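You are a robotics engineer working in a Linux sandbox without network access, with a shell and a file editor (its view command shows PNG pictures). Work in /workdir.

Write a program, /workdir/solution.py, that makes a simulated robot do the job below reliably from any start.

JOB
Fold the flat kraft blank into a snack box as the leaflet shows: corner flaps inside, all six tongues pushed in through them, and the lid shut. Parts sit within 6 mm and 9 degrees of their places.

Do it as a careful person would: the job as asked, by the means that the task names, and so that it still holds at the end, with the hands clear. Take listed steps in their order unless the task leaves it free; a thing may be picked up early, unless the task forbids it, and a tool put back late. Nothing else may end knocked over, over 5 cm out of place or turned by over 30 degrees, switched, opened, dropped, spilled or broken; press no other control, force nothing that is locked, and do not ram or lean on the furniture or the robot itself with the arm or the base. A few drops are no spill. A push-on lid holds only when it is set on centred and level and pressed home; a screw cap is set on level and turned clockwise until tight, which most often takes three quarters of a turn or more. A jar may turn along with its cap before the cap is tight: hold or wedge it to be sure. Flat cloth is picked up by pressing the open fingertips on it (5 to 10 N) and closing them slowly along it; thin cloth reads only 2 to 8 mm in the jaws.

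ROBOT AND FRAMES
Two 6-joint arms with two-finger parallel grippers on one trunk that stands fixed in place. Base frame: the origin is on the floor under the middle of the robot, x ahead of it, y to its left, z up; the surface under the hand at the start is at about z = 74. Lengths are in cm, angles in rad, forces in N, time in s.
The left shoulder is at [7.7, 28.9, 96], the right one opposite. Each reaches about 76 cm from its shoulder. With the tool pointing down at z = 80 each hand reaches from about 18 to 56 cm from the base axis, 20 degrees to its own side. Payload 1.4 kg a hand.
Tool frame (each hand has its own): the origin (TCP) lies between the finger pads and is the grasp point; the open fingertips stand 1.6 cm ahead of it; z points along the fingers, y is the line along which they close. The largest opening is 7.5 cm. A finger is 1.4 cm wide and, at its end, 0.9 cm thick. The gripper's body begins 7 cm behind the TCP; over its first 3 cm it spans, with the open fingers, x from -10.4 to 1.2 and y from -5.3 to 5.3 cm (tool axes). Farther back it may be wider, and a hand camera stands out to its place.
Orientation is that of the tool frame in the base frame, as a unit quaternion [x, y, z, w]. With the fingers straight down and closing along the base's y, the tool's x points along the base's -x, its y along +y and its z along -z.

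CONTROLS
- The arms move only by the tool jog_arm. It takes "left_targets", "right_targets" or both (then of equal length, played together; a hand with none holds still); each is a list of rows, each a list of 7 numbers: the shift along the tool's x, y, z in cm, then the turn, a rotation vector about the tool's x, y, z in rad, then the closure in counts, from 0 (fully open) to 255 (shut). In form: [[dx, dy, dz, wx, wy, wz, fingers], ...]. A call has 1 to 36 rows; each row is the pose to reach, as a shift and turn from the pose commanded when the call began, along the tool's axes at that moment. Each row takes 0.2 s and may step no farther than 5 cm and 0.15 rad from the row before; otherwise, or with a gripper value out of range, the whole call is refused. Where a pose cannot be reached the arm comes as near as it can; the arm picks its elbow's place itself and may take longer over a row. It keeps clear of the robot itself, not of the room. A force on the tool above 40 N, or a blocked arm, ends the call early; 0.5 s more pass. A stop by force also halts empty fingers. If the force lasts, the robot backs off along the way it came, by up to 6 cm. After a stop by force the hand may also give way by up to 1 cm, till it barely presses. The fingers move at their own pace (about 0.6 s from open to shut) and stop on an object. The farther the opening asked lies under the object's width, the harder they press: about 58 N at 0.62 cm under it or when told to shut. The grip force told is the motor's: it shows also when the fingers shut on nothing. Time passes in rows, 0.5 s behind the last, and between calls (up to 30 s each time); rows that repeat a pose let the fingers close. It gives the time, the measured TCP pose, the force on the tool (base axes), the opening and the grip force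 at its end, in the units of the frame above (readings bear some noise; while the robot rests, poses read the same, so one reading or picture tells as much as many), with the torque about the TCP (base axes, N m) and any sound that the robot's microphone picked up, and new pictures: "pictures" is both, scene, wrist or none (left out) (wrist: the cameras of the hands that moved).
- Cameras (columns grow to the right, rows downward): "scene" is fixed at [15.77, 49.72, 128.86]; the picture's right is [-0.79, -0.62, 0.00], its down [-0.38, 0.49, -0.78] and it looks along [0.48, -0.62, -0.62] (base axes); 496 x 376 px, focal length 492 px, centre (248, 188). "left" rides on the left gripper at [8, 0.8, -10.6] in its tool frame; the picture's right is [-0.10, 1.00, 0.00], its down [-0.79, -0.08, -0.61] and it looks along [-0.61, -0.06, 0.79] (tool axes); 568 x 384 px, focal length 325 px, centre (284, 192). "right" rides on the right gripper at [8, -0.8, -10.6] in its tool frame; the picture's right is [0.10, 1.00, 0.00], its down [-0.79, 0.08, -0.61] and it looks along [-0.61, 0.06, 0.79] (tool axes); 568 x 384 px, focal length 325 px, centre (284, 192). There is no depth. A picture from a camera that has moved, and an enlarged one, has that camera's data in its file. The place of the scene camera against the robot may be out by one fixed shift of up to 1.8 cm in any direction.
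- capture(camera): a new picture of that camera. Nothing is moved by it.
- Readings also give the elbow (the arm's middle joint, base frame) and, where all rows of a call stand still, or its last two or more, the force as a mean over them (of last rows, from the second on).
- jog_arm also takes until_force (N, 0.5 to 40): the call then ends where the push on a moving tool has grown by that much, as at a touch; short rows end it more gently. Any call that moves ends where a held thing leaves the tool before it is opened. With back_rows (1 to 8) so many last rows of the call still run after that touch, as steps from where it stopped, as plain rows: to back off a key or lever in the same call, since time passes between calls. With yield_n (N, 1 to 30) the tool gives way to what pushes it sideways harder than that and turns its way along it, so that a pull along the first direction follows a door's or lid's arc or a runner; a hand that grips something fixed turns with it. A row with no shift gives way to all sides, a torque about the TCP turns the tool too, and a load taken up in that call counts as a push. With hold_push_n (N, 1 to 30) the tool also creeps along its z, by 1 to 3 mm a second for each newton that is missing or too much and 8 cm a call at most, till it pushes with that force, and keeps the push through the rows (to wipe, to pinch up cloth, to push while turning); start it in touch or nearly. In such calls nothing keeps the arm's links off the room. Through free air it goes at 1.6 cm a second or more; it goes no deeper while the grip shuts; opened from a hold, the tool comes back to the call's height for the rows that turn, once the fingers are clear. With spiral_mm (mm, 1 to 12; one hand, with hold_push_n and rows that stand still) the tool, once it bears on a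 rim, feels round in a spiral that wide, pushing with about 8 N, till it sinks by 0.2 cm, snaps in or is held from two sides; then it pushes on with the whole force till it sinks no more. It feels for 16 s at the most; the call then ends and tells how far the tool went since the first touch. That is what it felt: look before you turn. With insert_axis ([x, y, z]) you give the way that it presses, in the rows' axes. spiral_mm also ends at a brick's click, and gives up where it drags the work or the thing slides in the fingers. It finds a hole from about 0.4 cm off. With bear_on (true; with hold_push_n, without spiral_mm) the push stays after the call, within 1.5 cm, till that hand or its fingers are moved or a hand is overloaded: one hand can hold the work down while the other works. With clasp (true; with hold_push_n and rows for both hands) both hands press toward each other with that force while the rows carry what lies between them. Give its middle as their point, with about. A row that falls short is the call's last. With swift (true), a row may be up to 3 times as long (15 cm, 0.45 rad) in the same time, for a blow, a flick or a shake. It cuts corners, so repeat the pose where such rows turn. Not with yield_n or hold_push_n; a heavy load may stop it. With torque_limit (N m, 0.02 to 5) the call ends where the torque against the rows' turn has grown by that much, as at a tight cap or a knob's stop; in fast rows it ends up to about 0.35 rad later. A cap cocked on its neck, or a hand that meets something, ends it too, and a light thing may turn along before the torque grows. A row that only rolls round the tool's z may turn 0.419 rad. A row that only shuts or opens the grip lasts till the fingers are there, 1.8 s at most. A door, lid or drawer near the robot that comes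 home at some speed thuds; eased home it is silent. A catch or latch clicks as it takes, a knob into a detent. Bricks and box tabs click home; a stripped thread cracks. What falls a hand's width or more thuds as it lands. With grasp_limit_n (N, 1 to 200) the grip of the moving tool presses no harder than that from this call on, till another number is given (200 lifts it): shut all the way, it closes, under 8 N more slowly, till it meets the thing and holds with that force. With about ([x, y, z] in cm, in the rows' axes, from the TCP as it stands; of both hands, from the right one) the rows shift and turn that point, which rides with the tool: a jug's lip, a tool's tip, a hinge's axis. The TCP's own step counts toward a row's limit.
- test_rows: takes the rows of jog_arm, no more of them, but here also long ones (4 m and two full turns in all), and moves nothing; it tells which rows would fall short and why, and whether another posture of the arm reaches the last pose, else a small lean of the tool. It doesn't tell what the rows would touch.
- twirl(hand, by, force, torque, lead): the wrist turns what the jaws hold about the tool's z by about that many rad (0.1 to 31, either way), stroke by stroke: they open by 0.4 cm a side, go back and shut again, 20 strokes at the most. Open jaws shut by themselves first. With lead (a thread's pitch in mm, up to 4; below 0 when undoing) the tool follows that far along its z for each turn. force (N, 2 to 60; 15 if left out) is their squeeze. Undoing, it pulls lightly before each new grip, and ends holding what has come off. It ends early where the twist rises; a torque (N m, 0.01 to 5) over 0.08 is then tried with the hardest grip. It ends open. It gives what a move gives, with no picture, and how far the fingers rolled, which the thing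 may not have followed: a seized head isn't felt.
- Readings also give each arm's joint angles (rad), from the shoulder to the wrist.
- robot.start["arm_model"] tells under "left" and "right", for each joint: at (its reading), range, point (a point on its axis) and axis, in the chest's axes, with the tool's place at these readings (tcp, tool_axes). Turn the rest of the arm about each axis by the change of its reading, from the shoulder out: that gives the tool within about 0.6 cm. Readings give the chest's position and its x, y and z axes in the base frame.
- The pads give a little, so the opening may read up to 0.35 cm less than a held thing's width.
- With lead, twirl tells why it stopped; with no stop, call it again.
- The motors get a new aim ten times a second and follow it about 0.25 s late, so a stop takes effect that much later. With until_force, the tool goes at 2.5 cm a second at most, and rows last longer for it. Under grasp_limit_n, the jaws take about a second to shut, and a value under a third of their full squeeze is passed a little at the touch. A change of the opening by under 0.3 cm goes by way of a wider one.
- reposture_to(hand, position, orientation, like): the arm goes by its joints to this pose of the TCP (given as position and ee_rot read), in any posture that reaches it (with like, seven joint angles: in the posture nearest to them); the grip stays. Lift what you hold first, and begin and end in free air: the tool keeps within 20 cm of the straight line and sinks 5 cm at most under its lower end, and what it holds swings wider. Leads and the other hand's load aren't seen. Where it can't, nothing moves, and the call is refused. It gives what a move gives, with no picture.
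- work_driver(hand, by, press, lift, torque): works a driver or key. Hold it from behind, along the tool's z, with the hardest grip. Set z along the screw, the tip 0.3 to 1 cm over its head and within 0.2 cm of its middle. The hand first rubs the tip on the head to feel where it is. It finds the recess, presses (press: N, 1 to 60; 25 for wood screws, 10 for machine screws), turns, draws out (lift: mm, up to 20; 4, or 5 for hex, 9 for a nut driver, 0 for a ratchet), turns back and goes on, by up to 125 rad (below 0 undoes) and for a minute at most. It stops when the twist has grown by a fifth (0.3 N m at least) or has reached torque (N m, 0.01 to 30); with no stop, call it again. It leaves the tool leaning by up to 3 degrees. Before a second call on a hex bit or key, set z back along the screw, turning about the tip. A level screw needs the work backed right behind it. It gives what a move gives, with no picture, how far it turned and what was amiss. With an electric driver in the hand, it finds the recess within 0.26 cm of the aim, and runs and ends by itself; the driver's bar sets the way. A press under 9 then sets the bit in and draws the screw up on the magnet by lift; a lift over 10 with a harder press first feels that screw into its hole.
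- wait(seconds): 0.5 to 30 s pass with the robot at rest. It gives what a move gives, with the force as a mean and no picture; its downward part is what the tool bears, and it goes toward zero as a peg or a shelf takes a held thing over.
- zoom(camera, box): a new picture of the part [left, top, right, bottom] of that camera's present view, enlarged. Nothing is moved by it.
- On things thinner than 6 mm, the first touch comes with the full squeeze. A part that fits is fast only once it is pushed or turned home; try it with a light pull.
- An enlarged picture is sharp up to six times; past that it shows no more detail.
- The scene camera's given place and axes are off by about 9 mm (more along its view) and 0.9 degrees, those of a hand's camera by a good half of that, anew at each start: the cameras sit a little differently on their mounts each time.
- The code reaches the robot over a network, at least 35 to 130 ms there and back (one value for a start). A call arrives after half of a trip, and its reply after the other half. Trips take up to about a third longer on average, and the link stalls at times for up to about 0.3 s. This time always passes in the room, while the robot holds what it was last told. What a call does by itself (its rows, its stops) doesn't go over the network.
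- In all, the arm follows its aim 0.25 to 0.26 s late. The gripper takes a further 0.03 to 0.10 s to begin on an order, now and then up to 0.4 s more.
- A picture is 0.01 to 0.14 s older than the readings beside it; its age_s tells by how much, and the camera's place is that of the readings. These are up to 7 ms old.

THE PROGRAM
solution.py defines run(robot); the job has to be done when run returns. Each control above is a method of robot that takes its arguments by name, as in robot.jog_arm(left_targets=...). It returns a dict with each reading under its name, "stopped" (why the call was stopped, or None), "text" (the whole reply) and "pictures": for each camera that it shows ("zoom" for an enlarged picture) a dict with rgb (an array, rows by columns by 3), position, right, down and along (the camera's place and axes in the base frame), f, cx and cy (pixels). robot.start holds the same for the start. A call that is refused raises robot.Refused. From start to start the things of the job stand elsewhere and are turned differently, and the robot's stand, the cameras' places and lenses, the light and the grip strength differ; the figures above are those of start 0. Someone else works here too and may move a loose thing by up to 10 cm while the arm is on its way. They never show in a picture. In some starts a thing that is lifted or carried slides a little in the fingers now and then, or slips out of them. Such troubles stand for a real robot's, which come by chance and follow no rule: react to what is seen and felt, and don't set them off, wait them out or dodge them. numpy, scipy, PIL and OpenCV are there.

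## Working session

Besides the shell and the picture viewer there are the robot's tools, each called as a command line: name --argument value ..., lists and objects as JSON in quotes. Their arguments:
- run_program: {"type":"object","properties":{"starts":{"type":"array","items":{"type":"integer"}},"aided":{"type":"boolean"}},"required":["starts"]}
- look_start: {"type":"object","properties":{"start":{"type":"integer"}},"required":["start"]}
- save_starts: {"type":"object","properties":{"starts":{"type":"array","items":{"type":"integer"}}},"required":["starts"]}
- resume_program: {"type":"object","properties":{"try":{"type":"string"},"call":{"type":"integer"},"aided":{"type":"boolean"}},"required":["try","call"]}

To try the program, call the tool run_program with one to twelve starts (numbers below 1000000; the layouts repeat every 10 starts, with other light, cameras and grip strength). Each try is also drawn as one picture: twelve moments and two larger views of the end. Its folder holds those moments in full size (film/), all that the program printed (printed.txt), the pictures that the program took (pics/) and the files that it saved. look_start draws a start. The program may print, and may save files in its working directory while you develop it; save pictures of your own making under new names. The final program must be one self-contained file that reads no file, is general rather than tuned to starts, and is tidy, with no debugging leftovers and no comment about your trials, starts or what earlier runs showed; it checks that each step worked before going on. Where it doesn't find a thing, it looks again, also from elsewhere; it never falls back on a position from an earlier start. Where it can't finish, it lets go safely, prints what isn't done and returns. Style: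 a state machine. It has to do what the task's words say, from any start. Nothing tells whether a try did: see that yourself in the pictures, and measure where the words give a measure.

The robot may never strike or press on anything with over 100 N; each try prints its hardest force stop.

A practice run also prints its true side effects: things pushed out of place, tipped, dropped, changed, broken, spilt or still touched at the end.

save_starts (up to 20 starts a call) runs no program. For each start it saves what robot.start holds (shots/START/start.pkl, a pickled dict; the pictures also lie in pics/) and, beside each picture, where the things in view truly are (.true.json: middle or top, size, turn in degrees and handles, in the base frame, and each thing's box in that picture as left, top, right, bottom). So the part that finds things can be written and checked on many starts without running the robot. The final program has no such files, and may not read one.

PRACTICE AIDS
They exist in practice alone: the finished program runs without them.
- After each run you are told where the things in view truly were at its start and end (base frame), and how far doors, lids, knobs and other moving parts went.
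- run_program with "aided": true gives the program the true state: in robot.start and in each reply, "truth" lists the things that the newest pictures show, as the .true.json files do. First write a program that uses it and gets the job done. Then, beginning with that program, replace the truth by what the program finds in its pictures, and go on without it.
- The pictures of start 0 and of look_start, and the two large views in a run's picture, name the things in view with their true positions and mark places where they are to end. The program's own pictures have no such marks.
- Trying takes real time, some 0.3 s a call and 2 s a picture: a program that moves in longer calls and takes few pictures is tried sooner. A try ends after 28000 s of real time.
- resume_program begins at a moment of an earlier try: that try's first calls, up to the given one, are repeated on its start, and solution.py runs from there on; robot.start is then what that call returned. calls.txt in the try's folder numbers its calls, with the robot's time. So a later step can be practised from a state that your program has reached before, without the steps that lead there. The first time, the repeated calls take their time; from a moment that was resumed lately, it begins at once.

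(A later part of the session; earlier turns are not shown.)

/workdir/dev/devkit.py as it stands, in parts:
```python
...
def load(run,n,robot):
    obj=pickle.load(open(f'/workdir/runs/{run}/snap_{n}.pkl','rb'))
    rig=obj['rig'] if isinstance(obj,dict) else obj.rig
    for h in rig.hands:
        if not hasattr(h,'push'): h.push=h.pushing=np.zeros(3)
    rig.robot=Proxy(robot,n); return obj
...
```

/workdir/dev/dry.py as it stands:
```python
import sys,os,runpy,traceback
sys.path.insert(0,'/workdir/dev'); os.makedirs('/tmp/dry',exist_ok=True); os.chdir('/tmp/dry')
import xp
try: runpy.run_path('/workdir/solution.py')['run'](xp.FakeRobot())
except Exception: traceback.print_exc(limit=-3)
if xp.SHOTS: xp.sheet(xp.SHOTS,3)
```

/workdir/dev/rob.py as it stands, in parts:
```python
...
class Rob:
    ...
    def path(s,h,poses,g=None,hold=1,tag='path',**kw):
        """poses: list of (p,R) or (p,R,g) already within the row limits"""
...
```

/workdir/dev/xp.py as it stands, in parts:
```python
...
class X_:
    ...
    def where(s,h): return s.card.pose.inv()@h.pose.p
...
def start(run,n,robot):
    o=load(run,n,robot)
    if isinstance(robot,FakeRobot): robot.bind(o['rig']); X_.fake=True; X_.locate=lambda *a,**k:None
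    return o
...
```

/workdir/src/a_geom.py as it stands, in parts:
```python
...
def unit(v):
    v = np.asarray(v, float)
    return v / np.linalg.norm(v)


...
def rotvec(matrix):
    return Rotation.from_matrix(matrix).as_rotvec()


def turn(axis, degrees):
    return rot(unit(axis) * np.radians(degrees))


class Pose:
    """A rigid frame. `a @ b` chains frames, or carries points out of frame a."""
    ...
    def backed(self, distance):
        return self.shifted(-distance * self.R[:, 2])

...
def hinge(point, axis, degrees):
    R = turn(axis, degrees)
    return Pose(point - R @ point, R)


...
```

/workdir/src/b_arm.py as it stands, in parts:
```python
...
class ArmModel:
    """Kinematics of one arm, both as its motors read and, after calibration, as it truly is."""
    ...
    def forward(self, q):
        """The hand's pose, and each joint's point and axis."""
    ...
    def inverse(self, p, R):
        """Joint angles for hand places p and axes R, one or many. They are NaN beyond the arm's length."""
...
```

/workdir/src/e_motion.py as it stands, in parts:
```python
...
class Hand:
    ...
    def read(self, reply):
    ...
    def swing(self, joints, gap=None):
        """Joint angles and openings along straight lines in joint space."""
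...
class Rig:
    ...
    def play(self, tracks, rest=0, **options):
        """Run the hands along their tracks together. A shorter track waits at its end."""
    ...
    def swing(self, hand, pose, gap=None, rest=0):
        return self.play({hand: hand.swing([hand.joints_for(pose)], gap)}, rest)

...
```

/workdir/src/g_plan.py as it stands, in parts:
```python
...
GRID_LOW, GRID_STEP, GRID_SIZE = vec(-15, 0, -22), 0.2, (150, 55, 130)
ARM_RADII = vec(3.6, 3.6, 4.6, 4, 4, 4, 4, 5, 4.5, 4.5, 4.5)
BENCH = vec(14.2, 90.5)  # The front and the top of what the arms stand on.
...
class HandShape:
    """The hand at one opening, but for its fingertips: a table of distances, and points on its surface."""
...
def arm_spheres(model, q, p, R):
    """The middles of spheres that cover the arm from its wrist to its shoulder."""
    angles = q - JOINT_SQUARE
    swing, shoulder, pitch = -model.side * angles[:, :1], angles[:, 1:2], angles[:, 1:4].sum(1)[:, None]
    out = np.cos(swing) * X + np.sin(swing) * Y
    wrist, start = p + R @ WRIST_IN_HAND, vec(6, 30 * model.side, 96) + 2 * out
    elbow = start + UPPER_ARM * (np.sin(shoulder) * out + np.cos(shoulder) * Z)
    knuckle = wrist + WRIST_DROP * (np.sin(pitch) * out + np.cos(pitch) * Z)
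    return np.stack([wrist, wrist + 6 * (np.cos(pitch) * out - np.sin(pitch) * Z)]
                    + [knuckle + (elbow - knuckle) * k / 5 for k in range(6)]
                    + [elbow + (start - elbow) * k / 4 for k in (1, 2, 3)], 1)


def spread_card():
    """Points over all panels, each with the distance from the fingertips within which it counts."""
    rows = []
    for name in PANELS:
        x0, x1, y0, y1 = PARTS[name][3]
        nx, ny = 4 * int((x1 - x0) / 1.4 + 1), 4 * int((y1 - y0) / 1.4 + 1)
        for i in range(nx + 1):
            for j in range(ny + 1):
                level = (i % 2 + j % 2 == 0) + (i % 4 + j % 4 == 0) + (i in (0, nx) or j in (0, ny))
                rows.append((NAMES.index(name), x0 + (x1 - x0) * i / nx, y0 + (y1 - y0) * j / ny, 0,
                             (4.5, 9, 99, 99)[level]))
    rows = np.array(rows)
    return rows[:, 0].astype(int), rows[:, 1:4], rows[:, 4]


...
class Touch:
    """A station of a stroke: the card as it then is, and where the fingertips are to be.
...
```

View /tmp/m.png

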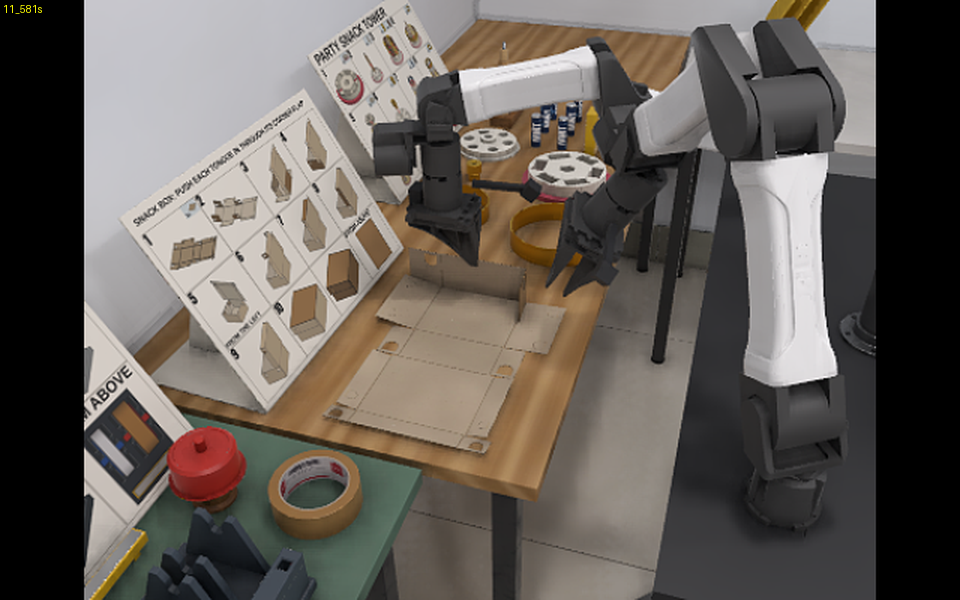

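```bash
cd /workdir; cp solution.py dev/exp_latch.py; cat > dev/gen_clear.py <<'E'
"""Samples for mapping the robot's own clearance check."""
import sys; sys.path.insert(0,'/workdir/dev')
from xp import *
M=[ArmModel(1),ArmModel(-1)]
for m in M: m.cal[:]=0
rng=np.random.default_rng(1)
def okq(q,mg=.08): return not np.isnan(q).any() and (q>JOINT_LOW+mg).all() and (q<JOINT_HIGH-mg).all()
def rand_pose(k,c,spread):
    while True:
        el=np.radians(rng.uniform(5,90)); az=rng.uniform(-np.pi,np.pi)
        R=aim(vec(np.cos(el)*np.cos(az),np.cos(el)*np.sin(az),-np.sin(el)),x=(-1,.01,.02))@turn(Z,rng.uniform(0,360))
        p=c+rng.normal(0,1,3)*spread; q=M[k].inverse(p,R)
        if okq(q): return Pose(p,R),q
def cloud(k,q,gap):
    P=M[k].forward(q)[0]; s=arm_spheres(M[k],q[None],P.p[None],P.R[None])[0]; sk=P@HandShape.of(gap).skin[::2]
    return np.vstack([sk,s]),np.r_[np.zeros(len(sk)),ARM_RADII]
def dist(ql,qr,g):
    a,ra=cloud(0,ql,g[0]); b,rb=cloud(1,qr,g[1]); return (np.linalg.norm(a[:,None]-b,axis=2)-ra[:,None]-rb).min()
def bench(k,q,g):
    a,r=cloud(k,q,g); return (np.linalg.norm(np.maximum(a[:,::2]-vec(13,90),0),axis=1)-r)[:-2].min()
home=[M[0].inverse(vec(30,30,92),DOWN),M[1].inverse(vec(30,-30,92),DOWN)]
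out=[]
while len(out)<700:
    g=rng.choice([0,0,2.5,7.5],2)
    c=vec(rng.uniform(38,50),rng.uniform(-10,10),rng.uniform(77,86))
    (Pl,ql),(Pr,qr)=rand_pose(0,c+3*Y,vec(4,4,2)),rand_pose(1,c-3*Y,vec(4,4,2))
    if min(ql[3],qr[3])<-1.1 or dist(ql,qr,g)>0: continue
    d=unit(vec(rng.normal(0,.4),1,rng.normal(0,.3))); track=[]
    for t in np.arange(0,22,.2):
        a,b=M[0].inverse(Pl.p+t*d,Pl.R),M[1].inverse(Pr.p-t*d,Pr.R)
        if not(okq(a) and okq(b)) or min(a[3],b[3])<-1.1: break
        track.append((a,b))
        if len(track)%3==0 and dist(a,b,g)>7: break
    else: continue
    if len(track)<10 or dist(*track[-1],g)<7: continue
    track=track[::-1][:26]
    lead=[(home[0]+(track[0][0]-home[0])*k/9,home[1]+(track[0][1]-home[1])*k/9) for k in range(1,10)]
    if min(dist(a,b,g) for a,b in lead)<6 or min(min(bench(0,a,g[0]),bench(1,b,g[1])) for a,b in lead+track[::5])<3.5: continue
    out.append(('pair',g,[tuple(home)]+lead+track,10))
print(len(out),flush=True)
while len(out)<1000:
    g=rng.choice([0,2.5,7.5],2); k=rng.integers(2)
    P,q=rand_pose(k,vec(rng.uniform(25,45),(1-2*k)*rng.uniform(-8,30),rng.uniform(76,88)),vec(1,1,1))
    if len(out)<850:
        track=[]
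        for t in np.arange(0,30,.35):
            a=M[k].inverse(P.p+t*X,P.R)
            if not okq(a) or a[3]<-1.1: break
            track.append(a)
            if bench(k,a,g[k])>6: break
        if len(track)<15 or bench(k,track[-1],g[k])<6: continue
        track=track[::-1][:26]; kind='bench'
    else:
        P,q=rand_pose(k,vec(50,(1-2*k)*25,95),vec(4,4,4)); q[3]=-.6
        track=[q-np.eye(6)[3]*.036*j for j in range(26)]; kind='self'
        if min(bench(k,a,g[k]) for a in track)<5: continue
    lead=[home[k]+(track[0]-home[k])*j/9 for j in range(1,10)]
    if min(bench(k,a,g[k]) for a in lead)<4: continue
    rows=[(a,home[1]) if k==0 else (home[0],a) for a in [home[k]]+lead+track]
    if min(dist(a,b,g) for a,b in rows[::4])<6: continue
    out.append((kind+str(k),g,rows,10))
pickle.dump(out,open('/workdir/dev/clear_samples.pkl','wb'))
E
time python3 dev/gen_clear.py
cat > solution.py <<'E'
import sys
sys.path.insert(0,'/workdir/dev')
from xp import *
def run(robot):
    rig=Rig(robot); S=pickle.load(open('/workdir/dev/clear_samples.pkl','rb')); res=[]
    for h,y in zip(rig.hands,(30,-30)): rig.play({h:h.swing([h.model.inverse(vec(30,y,92),DOWN)])})
    for kind,g,rows,first in sorted(S,key=lambda s:tuple(s[1])):
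        if (rig.left.gap,rig.right.gap)!=tuple(g): rig.play({h:[(h.goal,g[k])] for k,h in enumerate(rig.hands)},4)
        T={}
        for k,h in enumerate(rig.hands):
            back=h.sent.inv(); T[h.name+'_targets']=[]
            for r in rows:
                s=back@h.model.forward(r[k])[0].backed(TIP); T[h.name+'_targets'].append([*map(float,s.p),*map(float,rotvec(s.R)),int(255*(1-g[k]/7.5))])
        try: t=robot.test_rows(**T)['text']
        except robot.Refused as e: t='REFUSED '+str(e)
        res.append((kind,g,rows,t))
    pickle.dump(res,open('clear.pkl','wb')); print(res[0][3]); print(res[5][3])
E
```

```text
700
real	8m47.542s
user	8m45.303s
sys	0m0.770s
```

run_program --starts '[7]'

```text
start 7: the program ran to its end; ended at 186 s after 1011 calls; force stops 0; side effects: none; picture: runs/023_start7/film.png
truly, at the start (base frame, cm): kraft snack box middle [44.6, -4.2, 74.0], turned -1.0 degrees; kraft snack box left back tongue middle [33.1, 0.0, 75.0], turned to -0.0 degrees (shut 65.0, open 0.0); kraft snack box left lid skirt middle [36.1, 13.9, 74.3], turned to 12.0 degrees (shut 90.0, open 0.0); kraft snack box left back corner flap middle [36.3, 4.5, 74.0], turned to 0.0 degrees (shut 90.0, open 0.0); kraft snack box left lid tongue middle [35.9, 17.7, 74.4], turned to -0.0 degrees (shut 36.0, open 0.0); kraft snack box left front corner flap middle [34.7, -12.6, 74.7], turned to -0.0 degrees (shut 90.0, open 0.0); kraft snack box left front tongue middle [32.9, -7.8, 75.0], turned to -0.0 degrees (shut 65.0, open 0.0); kraft snack box left lid corner flap middle [36.1, 21.2, 74.3], turned to -0.0 degrees (shut 90.0, open 0.0); kraft snack box left wall middle [34.7, -4.0, 74.7], turned to 11.9 degrees (shut 90.0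, open 0.0); kraft snack box front wall middle [44.3, -13.0, 74.7], turned to 11.8 degrees (shut 90.0, open 0.0); kraft snack box lid middle [45.0, 13.7, 74.0], turned to -0.0 degrees (shut 90.0, open 0.0); kraft snack box back wall middle [44.8, 4.7, 74.0], turned to -0.0 degrees (shut 90.0, open 0.0); large gold collar middle [43.5, -30.0, 75.7], turned -90.0 degrees; kraft snack box lid lip middle [45.2, 21.0, 74.4], turned to 12.0 degrees (shut 90.0, open 0.0); kraft snack box right front corner flap middle [54.0, -13.1, 74.7], turned to -0.0 degrees (shut 90.0, open 0.0); kraft snack box right back corner flap middle [53.2, 4.0, 74.0], turned to 0.0 degrees (shut 90.0, open 0.0)
truly, at the end (base frame, cm): kraft snack box middle [44.6, -4.2, 74.0], turned -1.0 degrees; kraft snack box left lid corner flap middle [36.1, 21.2, 74.3], turned to -0.0 degrees (shut 90.0, open 0.0); large gold collar middle [43.5, -30.0, 75.7], turned -90.0 degrees; kraft snack box left lid tongue middle [35.9, 17.7, 74.4], turned to -0.0 degrees (shut 36.0, open 0.0); kraft snack box left lid skirt middle [36.1, 13.9, 74.3], turned to 12.0 degrees (shut 90.0, open 0.0); kraft snack box lid lip middle [45.2, 21.0, 74.4], turned to 12.0 degrees (shut 90.0, open 0.0); kraft snack box left front corner flap middle [34.7, -12.6, 74.7], turned to -0.0 degrees (shut 90.0, open 0.0); kraft snack box left front tongue middle [32.9, -7.8, 75.0], turned to -0.0 degrees (shut 65.0, open 0.0); kraft snack box front wall middle [44.3, -13.0, 74.7], turned to 11.8 degrees (shut 90.0, open 0.0); kraft snack box lid middle [45.0, 13.7, 74.0], turned to -0.0 degrees (shut 90.0, open 0.0); tower base middle [44.5, -49.5, 75.7], turned -90.0 degrees; kraft tape roll middle [54.5, 34.5, 75.8], turned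 -90.0 degrees; kraft snack box right lid corner flap middle [54.3, 20.8, 74.3], turned to -0.0 degrees (shut 90.0, open 0.0); kraft snack box left wall middle [34.7, -4.0, 74.7], turned to 11.9 degrees (shut 90.0, open 0.0); kraft snack box left back corner flap middle [36.3, 4.5, 74.0], turned to 0.0 degrees (shut 90.0, open 0.0); kraft snack box right lid tongue middle [54.4, 17.2, 74.4], turned to -0.0 degrees (shut 36.0, open 0.0)
truly, parts that move: kraft snack box left back tongue turns from 65 (shut) to 0 (open) degrees: -0 at the start, -0 to -0 on the way, -0 at the end; kraft snack box left lid skirt turns from 90 (shut) to 0 (open) degrees: 12 at the start, 12 to 12 on the way, 12 at the end; kraft snack box left back corner flap turns from 90 (shut) to 0 (open) degrees: 0 at the start, 0 to 0 on the way, 0 at the end; kraft snack box left lid tongue turns from 36 (shut) to 0 (open) degrees: -0 at the start, -0 to -0 on the way, -0 at the end; kraft snack box left front corner flap turns from 90 (shut) to 0 (open) degrees: -0 at the start, -0 to -0 on the way, -0 at the end; kraft snack box left front tongue turns from 65 (shut) to 0 (open) degrees: -0 at the start, -0 to -0 on the way, -0 at the end; kraft snack box left lid corner flap turns from 90 (shut) to 0 (open) degrees: -0 at the start, -0 to -0 on the way, -0 at the end; kraft snack box left wall turns from 90 (shut) to 0 (open) degrees: 11.9 at the start, 11.9 to 11.9 on the way, 11.9 at the end
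every row is in reach
every row is in reach
```

```bash
cd /workdir; cat > /tmp/a.py <<'E'
import pickle,re,collections
res=pickle.load(open('/workdir/runs/023_start7/clear.pkl','rb'))
c=collections.Counter()
for kind,g,rows,t in res:
    c[(kind,tuple(sorted(set(re.findall(r'\(row \d+: ([^;]*);',t)))),t[:12])]+=1
for k,v in sorted(c.items()): print(v,k)
n=0
for kind,g,rows,t in res[::37]:
    print(kind,len(rows),t[:330].replace('\n',' | '))
E
python3 /tmp/a.py
```

```text
36 ('bench0', (), 'every row is')
35 ('bench0', ("the arm would meet the robot's body",), 'left hand wo')
39 ('bench1', (), 'every row is')
40 ('bench1', ("the arm would meet the robot's body",), 'right hand w')
700 ('pair', (), 'every row is')
65 ('self0', (), 'every row is')
1 ('self0', ("the arm can't take that pose from this posture",), 'left hand wo')
78 ('self1', (), 'every row is')
1 ('self1', ("the arm can't take that pose from this posture",), 'right hand w')
5 ('self1', ('the arm is stretched',), 'right hand w')
pair 36 every row is in reach
pair 36 every row is in reach
pair 36 every row is in reach
pair 36 every row is in reach
pair 36 every row is in reach
bench0 36 left hand would fall short: row 34, 35, 36 (row 34: the arm would meet the robot's body; short by 0.6 cm and 0.0 rad; no clear posture reaches the last pose from here; it does with the tool turned by [-0.07, 0.244, 0.035] rad about the base axes)
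pair 36 every row is in reach
pair 36 every row is in reach
bench1 28 right hand would fall short: row 22, 23, 24, 25, 26, 27, 28 (row 22: the arm would meet the robot's body; short by 0.6 cm and 0.0 rad; no clear posture reaches the last pose from here; it does with the tool turned by [0.07, 0.367, -0.367] rad about the base axes)
pair 36 every row is in reach
pair 36 every row is in reach
bench1 32 right hand would fall short: row 26, 27, 28, 29, 30, 31, 32 (row 26: the arm would meet the robot's body; short by 0.5 cm and 0.0 rad; no clear posture reaches the last pose from here; it does with the tool turned by [0.14, 0.175, 0.157] rad about the base axes)
pair 36 every row is in reach
pair 36 every row is in reach
pair 36 every row is in reach
self1 36 every row is in reach
pair 36 every row is in reach
bench1 36 every row is in reach
pair 36 every row is in reach
bench0 30 every row is in reach
pair 36 every row is in reach
pair 36 every row is in reach
bench0 27 left hand would fall short: row 22, 23, 24, 25, 26, 27 (row 22: the arm would meet the robot's body; short by 0.6 cm and 0.0 rad; no clear posture reaches the last pose from here; it does with the tool turned by [-0.419, 0.279, 0.14] rad about the base axes)
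pair 36 every row is in reach
bench1 31 right hand would fall short: row 28, 29, 30, 31 (row 28: the arm would meet the robot's body; short by 0.5 cm and 0.0 rad; no clear posture reaches the last pose from here; it does with the tool turned by [-0.244, 0.087, -0.052] rad about the base axes)
pair 36 every row is in reach
pair 36 every row is in reach
self1 36 every row is in reach
```

```bash
cd /workdir; python3 - <<'E'
s=open('dev/gen_clear.py').read()
s=s[:s.index("out=[]")]
open('dev/clearlib.py','w').write(s)
E
cat > /tmp/a.py <<'E'
import sys,re; sys.path.insert(0,'/workdir/dev')
from clearlib import *
res=pickle.load(open('/workdir/runs/023_start7/clear.pkl','rb'))
rows_=[]
for kind,g,rows,t in res:
    if kind[:5]!='bench': continue
    k=int(kind[5]); m=re.search(r'\(row (\d+): the arm would meet',t)
    i=int(m.group(1))-1 if m else len(rows)-1
    q=rows[i][k]; a,r=cloud(k,q,g[k]); d=(np.linalg.norm(np.maximum(a[:,::2]-vec(13,90),0),axis=1)-r)[:-2]; j=d.argmin()
    P=M[k].forward(q)[0]
    rows_.append((bool(m),d[j],a[j],(P.inv()@a[j]),r[j]))
for hit,d,a,l,r in sorted([x for x in rows_ if x[0]],key=lambda x:x[1])[::3]: print('hit %.1f'%d,a.round(0),l.round(0),r)
print(np.sort([x[1] for x in rows_ if not x[0]]).round(1))
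E
python3 /tmp/a.py
cat > dev/gen_clear.py <<'E'
import sys; sys.path.insert(0,'/workdir/dev')
from clearlib import *
def dist2(k,q,g,B):
    a,ra=cloud(k,q,g); b,rb=B; return (np.linalg.norm(a[:,None]-b,axis=2)-ra[:,None]-rb).min()
out=[]
while len(out)<36:
    o=len(out)%2; k=1-o; s=1-2*k; g=rng.choice([0,0,2.5,7.5],2)
    c=vec(rng.uniform(38,45),-s*rng.uniform(0,10),rng.uniform(84,87))
    Po,qo=rand_pose(o,c,vec(0,0,0))
    if qo[3]<-1.1: continue
    path=[home[o]+(qo-home[o])*j/8 for j in range(9)]
    cl=[cloud(o,q,7.5) for q in path]
    if min((a[:,2]-r).min() for a,r in cl)<80 or max((a[:,0]+r).max() for a,r in cl)>54 or min(bench(o,q,7.5) for q in path)<5: continue
    if min(dist2(o,q,7.5,cloud(k,home[k],7.5)) for q in path)<8: continue
    B=cloud(o,qo,g[o]); tests=[]
    for _ in range(1500):
        P,q=rand_pose(k,c+s*3*Y,vec(5,5,3))
        if q[3]<-1.1 or dist2(k,q,g[k],B)>-.0+.6: continue
        d=unit(vec(rng.normal(0,.4),s,rng.normal(0,.3))); track=[]
        for t in np.arange(0,30,.3):
            a=M[k].inverse(P.p+t*d,P.R)
            if not okq(a) or a[3]<-1.1: break
            track.append(a)
            if len(track)%4==0 and dist2(k,a,g[k],B)>6.5: break
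        if len(track)<10 or dist2(k,track[-1],g[k],B)<6.5: continue
        track=track[::-1][:27]; lead=[home[k]+(track[0]-home[k])*j/9 for j in range(1,10)]
        if min(dist2(k,a,g[k],B) for a in lead[2:])<5.5 or min(bench(k,a,g[k]) for a in lead+track[::6])<4: continue
        tests.append(lead+track)
        if len(tests)==25: break
    out.append((o,qo,g,tests)); print(len(tests),end=' ',flush=True)
pickle.dump(out,open('/workdir/dev/clear_samples.pkl','wb'))
E
time python3 dev/gen_clear.py
cat > solution.py <<'E'
import sys
sys.path.insert(0,'/workdir/dev')
from xp import *
def run(robot):
    rig=Rig(robot); S=pickle.load(open('/workdir/dev/clear_samples.pkl','rb')); res=[]
    home=[h.model.inverse(vec(30,y,92),DOWN) for h,y in zip(rig.hands,(30,-30))]
    for h,q in zip(rig.hands,home): rig.play({h:h.swing([q])})
    for o,qo,g,tests in S:
        O,H=rig.hands[o],rig.hands[1-o]
        rig.play({O:O.swing([qo],g[o]),H:[(H.goal,g[1-o])]},2)
        for rows in tests:
            back=H.sent.inv(); T=[]
            for q in rows:
                s=back@H.model.forward(q)[0].backed(TIP); T.append([*map(float,s.p),*map(float,rotvec(s.R)),int(255*(1-g[1-o]/7.5))])
            try: t=robot.test_rows(**{H.name+'_targets':T})['text']
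            except robot.Refused as e: t='REFUSED '+str(e)
            res.append((o,O.q,g,rows,t))
        rig.play({O:O.swing([home[o]])})
        pickle.dump(res,open('clear.pkl','wb'))
E
```

```text
hit -0.5 [16. -8. 92.] [  0.  -1. -24.] 4.6
hit 0.0 [ 13. -20.  88.] [ 11.  -1. -16.] 0.0
hit 0.0 [13. -8. 85.] [  8.   3. -16.] 0.0
hit 0.1 [ 17. -12.  93.] [ -2.  -6. -21.] 4.6
hit 0.3 [13. 11. 89.] [ -7.  -3. -18.] 0.0
hit 0.5 [17.  1. 93.] [  3.  -1. -20.] 4.6
hit 0.6 [18. 12. 92.] [  1.   0. -24.] 4.6
hit 0.7 [14. 18. 74.] [ 11.   3. -16.] 0.0
hit 0.8 [14. 12. 76.] [ 11.  -3. -16.] 0.0
hit 0.8 [14. 10. 78.] [ 11.   3. -16.] 0.0
hit 0.9 [ 14. -19.  88.] [ 11.  -3. -16.] 0.0
hit 0.9 [12. -6. 91.] [ -7.  -3. -18.] 0.0
hit 1.0 [14. -5. 85.] [ 11.  -3. -16.] 0.0
hit 1.1 [ 14. -13.  82.] [ 11.  -3. -16.] 0.0
hit 1.1 [14. -8. 81.] [ 11.   3. -16.] 0.0
hit 1.2 [14. -8. 86.] [ 11.  -3. -16.] 0.0
hit 1.4 [18.  2. 93.] [ -1.   5. -22.] 4.6
hit 1.5 [14.  1. 85.] [ 11.   3. -16.] 0.0
hit 1.5 [ 15. -17.  85.] [ 11.  -3. -16.] 0.0
hit 1.6 [15. 10. 85.] [-10.   5. -12.] 0.0
hit 1.7 [15.  5. 82.] [ 11.  -3. -16.] 0.0
hit 2.0 [ 15. -15.  88.] [ 11.   3. -16.] 0.0
hit 2.3 [15. -5. 82.] [-10.  -6.  -6.] 0.0
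hit 2.6 [20. -6. 92.] [  2.  -1. -22.] 4.6
hit 3.4 [20.  3. 78.] [ -4.   0. -18.] 3.6
[-0.3 -0.   0.   0.   0.   0.   0.   0.   0.   0.   0.   0.   0.   0.   0.   0.   0.   0.   0.   0.   0.   0.   0.   0.   0.   0.1  0.1  0.1  0.2  0.2  0.2  0.2  0.4  0.4  0.5  0.5  0.7  0.7  0.7  0.8  0.8  0.8  0.9
  1.   1.   1.   1.   1.1  1.2  1.2  1.2  1.3  1.3  1.4  1.4  1.4  1.5  1.5  1.6  1.6  1.6  1.7  1.7  2.   2.1  2.2  2.3  2.7  2.8  3.2  3.2  3.5  3.6  3.6  4.4]
25 25 25 25 25 25 25 25 25 25 25 25 25 25 25 25 25 25 25 25 25 25 25 25 25 25 25 25 25 25 25 25 25 25 25 
Still running in the background as job /tmp/bash_jobs.1000/9c92c832b953 (pid 2884).
```

run_program --starts '[2]'

```text
start 2: the program ran to its end; ended at 337 s after 974 calls; force stops 0; side effects: none; picture: runs/024_start2/film.png
truly, at the start (base frame, cm): kraft snack box middle [55.7, -0.2, 74.0], turned 23.0 degrees; kraft snack box left lid tongue middle [38.7, 16.1, 74.4], turned to -0.0 degrees (shut 36.0, open 0.0); kraft snack box left lid corner flap middle [37.5, 19.5, 74.3], turned to -0.0 degrees (shut 90.0, open 0.0); kraft snack box left lid skirt middle [40.5, 12.8, 74.3], turned to 12.0 degrees (shut 90.0, open 0.0); kraft snack box lid lip middle [45.8, 23.0, 74.4], turned to 12.0 degrees (shut 90.0, open 0.0); kraft snack box lid middle [48.7, 16.3, 74.0], turned to -0.0 degrees (shut 90.0, open 0.0); kraft snack box left front tongue middle [46.6, -8.3, 75.0], turned to -0.0 degrees (shut 65.0, open 0.0); kraft snack box left back corner flap middle [44.6, 4.3, 74.0], turned to 0.0 degrees (shut 90.0, open 0.0); kraft snack box left front corner flap middle [50.2, -11.9, 74.7], turned to -0.0 degrees (shut 90.0, open 0.0); kraft snack box left wall middle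 [46.7, -4.1, 74.7], turned to 11.9 degrees (shut 90.0, open 0.0); kraft snack box left back tongue middle [43.6, -1.1, 75.0], turned to -0.0 degrees (shut 65.0, open 0.0); kraft snack box back wall middle [52.2, 8.0, 74.0], turned to -0.0 degrees (shut 90.0, open 0.0); large gold collar middle [53.5, -25.0, 75.7], turned -90.0 degrees; kraft snack box right lid tongue middle [55.7, 23.4, 74.4], turned to -0.0 degrees (shut 36.0, open 0.0); kraft snack box right lid corner flap middle [54.2, 26.6, 74.3], turned to -0.0 degrees (shut 90.0, open 0.0); kraft snack box right lid skirt middle [56.9, 19.8, 74.3], turned to 12.0 degrees (shut 90.0, open 0.0)
truly, at the end (base frame, cm): kraft snack box middle [55.7, -0.2, 74.0], turned 23.0 degrees; kraft snack box left lid corner flap middle [37.5, 19.5, 74.3], turned to -0.0 degrees (shut 90.0, open 0.0); kraft snack box left lid tongue middle [38.7, 16.1, 74.4], turned to -0.0 degrees (shut 36.0, open 0.0); kraft snack box lid lip middle [45.8, 23.0, 74.4], turned to 12.0 degrees (shut 90.0, open 0.0); kraft snack box left lid skirt middle [40.5, 12.8, 74.3], turned to 12.0 degrees (shut 90.0, open 0.0); large gold collar middle [53.5, -25.0, 75.7], turned -90.0 degrees; kraft snack box lid middle [48.7, 16.3, 74.0], turned to -0.0 degrees (shut 90.0, open 0.0); kraft snack box right lid corner flap middle [54.2, 26.6, 74.3], turned to -0.0 degrees (shut 90.0, open 0.0); kraft snack box right lid tongue middle [55.7, 23.4, 74.4], turned to -0.0 degrees (shut 36.0, open 0.0); kraft snack box left front tongue middle [46.6, -8.3, 75.0], turned to -0.0 degrees (shut 65.0, open 0.0); kraft snack box left front corner flap middle [50.2, -11.9, 74.7], turned to -0.0 degrees (shut 90.0, open 0.0); tower base middle [54.5, -44.5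, 75.7], turned -90.0 degrees; kraft snack box right lid skirt middle [56.9, 19.8, 74.3], turned to 12.0 degrees (shut 90.0, open 0.0); kraft snack box left back corner flap middle [44.6, 4.3, 74.0], turned to 0.0 degrees (shut 90.0, open 0.0); kraft snack box left wall middle [46.7, -4.1, 74.7], turned to 11.9 degrees (shut 90.0, open 0.0); kraft snack box left back tongue middle [43.6, -1.1, 75.0], turned to -0.0 degrees (shut 65.0, open 0.0)
truly, parts that move: kraft snack box left lid tongue turns from 36 (shut) to 0 (open) degrees: -0 at the start, -0 to -0 on the way, -0 at the end; kraft snack box left lid corner flap turns from 90 (shut) to 0 (open) degrees: -0 at the start, -0 to -0 on the way, -0 at the end; kraft snack box left lid skirt turns from 90 (shut) to 0 (open) degrees: 12 at the start, 12 to 12 on the way, 12 at the end; kraft snack box lid lip turns from 90 (shut) to 0 (open) degrees: 12 at the start, 12 to 12 on the way, 12 at the end; kraft snack box lid turns from 90 (shut) to 0 (open) degrees: -0 at the start, -0 to -0 on the way, -0 at the end; kraft snack box left front tongue turns from 65 (shut) to 0 (open) degrees: -0 at the start, -0 to -0 on the way, -0 at the end; kraft snack box left back corner flap turns from 90 (shut) to 0 (open) degrees: 0 at the start, 0 to 0 on the way, 0 at the end; kraft snack box left front corner flap turns from 90 (shut) to 0 (open) degrees: -0 at the start, -0 to -0 on the way, -0 at the end
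```

```bash
cd /workdir; cat > dev/fit_clear.py <<'E'
import sys,re,collections; sys.path.insert(0,'/workdir/dev')
from clearlib import *
res=pickle.load(open('/workdir/runs/024_start2/clear.pkl','rb'))
print(collections.Counter(tuple(re.findall(r'\(row \d+: ([^;]*);',r[4])) for r in res))
data=[]
for o,qo,g,rows,t in res:
    m=re.search(r'\(row (\d+): ([^;]*);',t)
    if m and 'other arm' in m.group(2):
        i=int(m.group(1))-1
        if i<10: print('early',i); continue
        q=(rows[i]+rows[i-1])/2; hit=True
    elif not m: q=rows[-1]; hit=False
    else: continue
    qs=[qo,q] if o==0 else [q,qo]; data.append((qs,g,hit))
pickle.dump(data,open('/workdir/dev/clear_data.pkl','wb'))
def part(k,q,g,j):
    sk=HandShape.of(g).skin[::2]
    if j>=len(sk): return 'arm%d'%(j-len(sk))
    p=sk[j]
    return 'cam' if p[0]>6.1 else 'bar' if p[0]>1.3 else 'motor' if p[2]<-11.7 else 'body' if p[2]<-8 else 'finger'
T=collections.defaultdict(list)
for qs,g,hit in data:
    a,ra=cloud(0,qs[0],g[0]); b,rb=cloud(1,qs[1],g[1]); d=np.linalg.norm(a[:,None]-b,axis=2)-ra[:,None]-rb; i,j=np.unravel_index(d.argmin(),d.shape)
    T[(hit,)+tuple(sorted((part(0,qs[0],g[0],i),part(1,qs[1],g[1],j))))].append(d.min())
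for k,v in sorted(T.items()):
    if len(v)>4: print(k,len(v),np.percentile(v,[0,10,50,90,100]).round(1))
E
python3 dev/fit_clear.py
```

```text
Counter({(): 779, ('the arm would meet the other arm',): 121})
(False, 'arm0', 'cam') 16 [-0.6 -0.4  0.4  1.7  1.7]
(False, 'arm1', 'body') 41 [-0.9 -0.3  0.6  1.5  2.5]
(False, 'arm1', 'cam') 93 [-1.5 -0.8  0.3  1.7  4. ]
(False, 'arm1', 'finger') 14 [-0.   0.3  0.8  2.2  2.6]
(False, 'arm2', 'cam') 12 [-1.1 -0.5  1.2  2.1  2.9]
(False, 'body', 'body') 75 [0.2 0.4 0.7 1.4 3.4]
(False, 'body', 'cam') 137 [0.1 0.4 0.9 2.5 3.8]
(False, 'body', 'finger') 142 [0.1 0.4 0.7 1.5 2.9]
(False, 'cam', 'cam') 52 [0.2 0.5 1.1 2.3 3.4]
(False, 'cam', 'finger') 56 [0.2 0.4 0.7 1.5 3.7]
(False, 'cam', 'motor') 9 [0.3 0.9 1.3 2.1 2.8]
(False, 'finger', 'finger') 110 [0.2 0.4 0.8 1.6 3.3]
(True, 'arm1', 'arm1') 14 [0.7 0.8 1.  1.2 1.3]
(True, 'arm1', 'arm2') 9 [1.3 1.8 2.3 2.7 3.1]
(True, 'arm1', 'body') 30 [-0.4 -0.1  0.4  1.2  1.8]
(True, 'arm1', 'cam') 15 [-1.1 -0.6 -0.1  0.5  0.8]
(True, 'arm1', 'finger') 13 [-0.3 -0.1  0.4  1.   1.3]
(True, 'arm2', 'cam') 5 [-0.1  0.   0.2  1.6  2.2]
(True, 'body', 'body') 12 [0.5 0.5 0.9 1.8 1.9]
(True, 'body', 'finger') 11 [0.2 0.5 0.9 1.4 2.1]
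```

```bash
cd /workdir; cat > dev/fit_clear2.py <<'E'
import sys; sys.path.insert(0,'/workdir/dev')
from clearlib import *
from scipy.optimize import least_squares
data=pickle.load(open('/workdir/dev/clear_data.pkl','rb'))
data+=[([vec(1.044,0.421,1.887,0.379,1.983,-0.37),vec(0.387,1.309,0.424,1.417,1.58,0.375)],[2.5,0],True)]*3
def frames(k,q):
    m=M[k]; F=[]; P=Pose()
    for pt,ax,a in zip(m.points,m.axes,q-JOINT_SQUARE): P=P@hinge(pt,ax,np.degrees(a)); F.append(P)
    return F
# spheres: link, x, z at the square posture, radius
S0=np.array([(4,32.5,121,3.6),(3,38.5,121,3.6),(3,41,121,3.2),(3,36.5,126,3),(2,32.5,128.4,4.6),(2,27.5,128.4,4),(2,22.6,128.4,4),(2,17.7,128.4,4),(2,12.8,127,4),(1,8,122.4,5),(1,8,116,4.5),(1,8,109,4.5)],float)
pre=[]
for qs,g,hit in data:
    F=[frames(k,qs[k]) for k in (0,1)]; sk=[]
    for k in (0,1):
        s=HandShape.of(g[k]).skin; sk.append(M[k].forward(qs[k])[0]@s[s[:,0]<1.3])
    hh=np.linalg.norm(sk[0][::2,None]-sk[1][::2],axis=2).min()
    pre.append((F,sk,hh,hit))
def dists(S,mg):
    out=[]
    for F,sk,hh,hit in pre:
        C=[np.array([F[k][int(l)]@vec(x,30*(1-2*k),z) for l,x,z,r in S]) for k in (0,1)]; r=S[:,3]
        d=min(hh-mg,(np.linalg.norm(C[0][:,None]-C[1],axis=2)-r[:,None]-r).min()-mg,*[(np.linalg.norm(sk[k][::2,None]-C[1-k],axis=2)-r).min()-mg for k in (0,1)])
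        out.append(d)
    return np.array(out)
hit=np.array([p[3] for p in pre]); d=dists(S0,.5); keep=hit|(d<2); pre=[p for p,k in zip(pre,keep) if k]; hit=hit[keep]
def f(v):
    S=S0.copy(); S[:,1:]+=v[:-1].reshape(-1,3); d=dists(S,v[-1]); return np.r_[np.where(hit,d*np.where(d>0,2,1),np.minimum(d,0)),v[:-1]*.3]
r=least_squares(f,np.r_[np.zeros(S0[:,1:].size),.5],max_nfev=12,diff_step=None,x_scale=1.)
S=S0.copy(); S[:,1:]+=r.x[:-1].reshape(-1,3); print(S,r.x[-1]); d=dists(S,r.x[-1]); print(np.percentile(d[hit],[0,10,50,90,97,100]),d[-1],np.percentile(d[~hit],[0,3,10,50]))
E
time python3 dev/fit_clear2.py
```

```text
[[  4.    31.82 121.36   2.71]
 [  3.    41.25 120.6    2.16]
 [  3.    49.12 113.82   0.57]
 [  3.    38.91 125.18   2.49]
 [  2.    31.58 128.46   0.81]
 [  2.    33.34 131.11   2.57]
 [  2.    23.45 131.22   4.51]
 [  2.    17.7  128.4    4.  ]
 [  2.    12.84 127.11   3.88]
 [  1.     7.54 120.73   3.14]
 [  1.     8.   116.     4.5 ]
 [  1.     8.   109.     4.5 ]] 0.7643836080363027
[-2.   -0.98 -0.13  0.87  1.9   4.4 ] -0.09850101856643834 [-2.09 -1.34 -0.75 -0.07]
real	6m0.434s
user	5m44.835s
sys	0m0.502s
```

```bash
cd /workdir; python3 - <<'E'
s=open('dev/fit_clear2.py').read()
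s=s[:s.index("hit=np.array")]
s+="""
pre=[p for p in pre if p[3]]
for S in ([(4,32.5,121,3.6),(3,38.5,121,3.6),(2,32.5,128.4,4.6),(2,27.6,127.2,4),(2,22.7,126,4),(2,17.8,124.8,4),(2,12.9,123.6,4),(1,8,122.4,5),(1,8,116,4.5),(1,8,109,4.5)],
 [(4,32.5,121,3.4),(3,40.5,121,3.6),(3,37.5,125,3.6),(2,32.5,128.4,4.6),(2,26.5,128.4,4),(2,20.5,128.4,4),(2,14.5,128,4),(1,8,122.4,5.5),(1,8,116,4.5),(1,8,109,4.5)],
 [(4,32.5,121,3.4),(3,40.5,120.5,4),(3,37.5,125,4),(2,32.5,128.4,4.6),(2,26.5,128.4,4.3),(2,20.5,128.4,4.3),(2,14.5,128,4.3),(1,8,122.4,5.5),(1,8,116,4.5),(1,8,109,4.5)]):
    d=dists(np.array(S,float),0); print(np.percentile(d,[0,10,50,90,97,100]),d[-1])
"""
open('/tmp/a.py','w').write(s)
E
python3 /tmp/a.py
```

```text
[-0.36  0.1   1.05  5.58  7.1   8.57] 3.9068549147582736
[-1.97 -1.12 -0.04  5.29  6.74  7.57] 1.8130220950382139
[-2.78 -1.94 -0.76  4.85  6.27  6.99] 1.1271201919301106
```

```bash
cd /workdir; python3 - <<'E'
s=open('src/g_plan.py').read()
s=s.replace("ARM_RADII = vec(3.6, 3.6, 4.6, 4, 4, 4, 4, 5, 4.5, 4.5, 4.5)","ARM_RADII = vec(3.4, 4, 4, 4.6, 4.3, 4.3, 4.3, 5.5, 4.5, 4.5, 4.5)")
a=s.index("    angles = q - JOINT_SQUARE\n    swing, shoulder, pitch"); b=s.index("def spread_card")
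s=s[:a]+'''    angles = q - JOINT_SQUARE
    swing, pitches = -model.side * angles[:, :1], np.cumsum(angles[:, 1:4], 1).T[..., None]
    out = np.cos(swing) * X + np.sin(swing) * Y
    ahead, up = np.cos(pitches) * out - np.sin(pitches) * Z, np.sin(pitches) * out + np.cos(pitches) * Z
    wrist, shoulder = p + R @ WRIST_IN_HAND, vec(6, 30 * model.side, 96) + 2 * out
    return np.stack([wrist, wrist + 8 * ahead[2] - 0.5 * up[2], wrist + 5 * ahead[2] + 4 * up[2]]
                    + [wrist + WRIST_DROP * up[2] - 6 * k * ahead[1] for k in range(4)]
                    + [shoulder + UPPER_ARM * k / 4 * up[0] for k in (4, 3, 2, 1)], 1)


'''+s[b:]
open('src/g_plan.py','w').write(s)
s=open('dev/exp_latch.py').read()
a=s.index("    o=start("); b=s.index("    st=[Touch(c,C@(-14.2")
s=s[:a]+"    o=start('022_start7',258,robot); rig,x=o['rig'],o['x']; L,R=rig.hands\n    c=x.card; C=c.pose; G=2.5\n"+s[b:]
open('solution.py','w').write(s)
E
python3 dev/dry.py | head -30
```

```text
az-8 el45 x[0.2 1.  0.1] [np.float64(-2.117123245458513), np.float64(-0.01900041662156582)] -1
under wallL=? front=? frontflapL=?
up wallL=? front=? frontflapL=?
rest wallL=? front=? frontflapL=?
SNAP dry call 271 
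az-37 el33 x[ 0.5  0.8 -0.1] [np.float64(-6.468666242932211), np.float64(-0.012126125024399137)] -1
up2 wallL=? front=? frontflapL=? fronttongueL=?
over wallL=? front=? frontflapL=? fronttongueL=?
0.3 wallL=? front=? frontflapL=? fronttongueL=? [-1.73  1.42  1.46] [-6.3  -4.22  5.71]
0.6 wallL=? front=? frontflapL=? fronttongueL=? [-1.73  1.41  1.46] [-6.01 -4.25  5.65]
0.8 wallL=? front=? frontflapL=? fronttongueL=? [-1.74  1.41  1.46] [-5.81 -4.27  5.63]
1 wallL=? front=? frontflapL=? fronttongueL=? [-1.74  1.4   1.46] [-5.61 -4.3   5.61]
1.2 wallL=? front=? frontflapL=? fronttongueL=? [-1.75  1.4   1.45] [-5.41 -4.33  5.59]
1.4 wallL=? front=? frontflapL=? fronttongueL=? [-1.75  1.4   1.45] [-5.21 -4.36  5.56]
1.7 wallL=? front=? frontflapL=? fronttongueL=? [-1.76  1.4   1.45] [-4.91 -4.4   5.53]
out wallL=? front=? frontflapL=? fronttongueL=?
free wallL=? front=? frontflapL=? fronttongueL=?
SNAP dry call 307 
```

resume_program --try "022_start7" --call 258 --aided true

```text
start 7: the program crashed; ended at 589 s after 17 calls; force stops 0; side effects: kraft front is still touched; picture: runs/025_start7/film.png
truly, at the start (base frame, cm): kraft snack box middle [44.6, -4.2, 74.0], turned -1.0 degrees; kraft snack box left back tongue middle [33.1, 0.0, 75.0], turned to -0.0 degrees (shut 65.0, open 0.0); kraft snack box left lid skirt middle [36.1, 13.9, 74.3], turned to 12.0 degrees (shut 90.0, open 0.0); kraft snack box left back corner flap middle [36.3, 4.5, 74.0], turned to 0.0 degrees (shut 90.0, open 0.0); kraft snack box left lid tongue middle [35.9, 17.7, 74.4], turned to -0.0 degrees (shut 36.0, open 0.0); kraft snack box left front corner flap middle [34.7, -12.6, 74.7], turned to -0.0 degrees (shut 90.0, open 0.0); kraft snack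 box left front tongue middle [32.9, -7.8, 75.0], turned to -0.0 degrees (shut 65.0, open 0.0); kraft snack box left lid corner flap middle [36.1, 21.2, 74.3], turned to -0.0 degrees (shut 90.0, open 0.0); kraft snack box left wall middle [34.7, -4.0, 74.7], turned to 11.9 degrees (shut 90.0, open 0.0); kraft snack box front wall middle [44.3, -13.0, 74.7], turned to 11.8 degrees (shut 90.0, open 0.0); kraft snack box lid middle [45.0, 13.7, 74.0], turned to -0.0 degrees (shut 90.0, open 0.0); kraft snack box back wall middle [44.8, 4.7, 74.0], turned to -0.0 degrees (shut 90.0, open 0.0); large gold collar middle [43.5, -30.0, 75.7], turned -90.0 degrees; kraft snack box lid lip middle [45.2, 21.0, 74.4], turned to 12.0 degrees (shut 90.0, open 0.0); kraft snack box right front corner flap middle [54.0, -13.1, 74.7], turned to -0.0 degrees (shut 90.0, open 0.0); kraft snack box right back corner flap middle [53.2, 4.0, 74.0], turned to 0.0 degrees (shut 90.0, open 0.0)
truly, at the end (base frame, cm): kraft snack box middle [49.9, -5.1, 74.2], turned -2.0 degrees; kraft snack box front wall middle [49.6, -10.8, 77.3], turned to 90.5 degrees (shut 90.0, open 0.0); kraft snack box left back tongue middle [39.4, -0.8, 76.9], turned to -0.8 degrees (shut 65.0, open 0.0); kraft snack box right front corner flap middle [59.2, -11.3, 77.4], turned to -3.0 degrees (shut 90.0, open 0.0); kraft snack box left wall middle [40.6, -4.7, 75.9], turned to 38.8 degrees (shut 90.0, open 0.0); kraft snack box left front corner flap middle [42.9, -7.6, 77.0], turned to 88.5 degrees (shut 90.0, open 0.0); kraft snack box left back corner flap middle [41.8, 3.7, 74.1], turned to 1.3 degrees (shut 90.0, open 0.0); kraft snack box right front tongue middle [61.3, -9.5, 75.3], turned to -0.0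 degrees (shut 65.0, open 0.0); kraft snack box right wall middle [59.7, -5.5, 75.0], turned to 10.4 degrees (shut 90.0, open 0.0); kraft snack box right back tongue middle [61.6, -1.7, 75.3], turned to -0.0 degrees (shut 65.0, open 0.0); kraft snack box left lid skirt middle [41.7, 13.2, 74.3], turned to 12.0 degrees (shut 90.0, open 0.0); kraft snack box back wall middle [50.3, 3.8, 74.2], turned to 0.1 degrees (shut 90.0, open 0.0); kraft snack box right back corner flap middle [58.7, 3.0, 74.4], turned to 0.9 degrees (shut 90.0, open 0.0); large gold collar middle [41.7, -28.6, 75.7], turned -106.0 degrees; kraft snack box lid middle [50.7, 12.9, 74.2], turned to -0.1 degrees (shut 90.0, open 0.0); kraft snack box left lid corner flap middle [41.9, 20.5, 74.3], turned to 0.8 degrees (shut 90.0, open 0.0)
truly, parts that move: kraft snack box left back tongue turns from 65 (shut) to 0 (open) degrees: -0 at the start, -0.8 to -0 on the way, -0.8 at the end; kraft snack box left lid skirt turns from 90 (shut) to 0 (open) degrees: 12 at the start, 12 to 12 on the way, 12 at the end; kraft snack box left back corner flap turns from 90 (shut) to 0 (open) degrees: 0 at the start, 0 to 1.5 on the way, 1.3 at the end; kraft snack box left lid tongue turns from 36 (shut) to 0 (open) degrees: -0 at the start, -0 to -0 on the way, -0 at the end; kraft snack box left front corner flap turns from 90 (shut) to 0 (open) degrees: -0 at the start, -0 to 89.3 on the way, 88.5 at the end; kraft snack box left front tongue turns from 65 (shut) to 0 (open) degrees: -0 at the start, -0 to 1.4 on the way, 1.4 at the end; kraft snack box left lid corner flap turns from 90 (shut) to 0 (open) degrees: -0 at the start, -0 to 0.9 on the way, 0.8 at the end; kraft snack box left wall turns from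 90 (shut) to 0 (open) degrees: 11.9 at the start, 0 to 75.5 on the way, 38.8 at the end
az-8 el45 x[0.2 1.  0.1] [np.float64(-2.117123245458513), np.float64(-0.01900041662156582)] -1
under wallL=1.7 front=90.5 frontflapL=84.4 box=[48.8, -4.7, 74.0] -1.0 t0
up wallL=75.3 front=90.5 frontflapL=89.3 box=[50.0, -5.1, 74.2] -3.0 t1
rest wallL=38.8 front=90.5 frontflapL=88.5 box=[49.9, -5.1, 74.2] -2.0 t1
  locate [48.51 -4.46 74.03] [-0.01 -0.04 -0.74] (248, 586) {'front': 92.4, 'wallL': 31.7, 'frontflapL': 87.6}
SNAP 025_start7 call 275 
az18 el13 x[-0.3  1.  -0. ] [np.float64(-7.779979813692899), np.float64(0.16943008484277122)] -1
Traceback (most recent call last):
  File "solution.py", line 26, in run
    x.go(L,st[2].pose(A).backed(2),G); x.run(L,st[2:],A,rest=1); x.card=st[-1].card; print('up2',x.look('wallL','front','frontflapL','fronttongueL',cams=('scene','left'))); shot(x)
    ~~~~^^^^^^^^^^^^^^^^^^^^^^^^^^^^^
  File "/workdir/dev/xp.py", line 14, in go
    if w is None: raise Trouble('no way')
                  ^^^^^^^^^^^^^^^^^^^^^^^
e_motion.Trouble: no way
```

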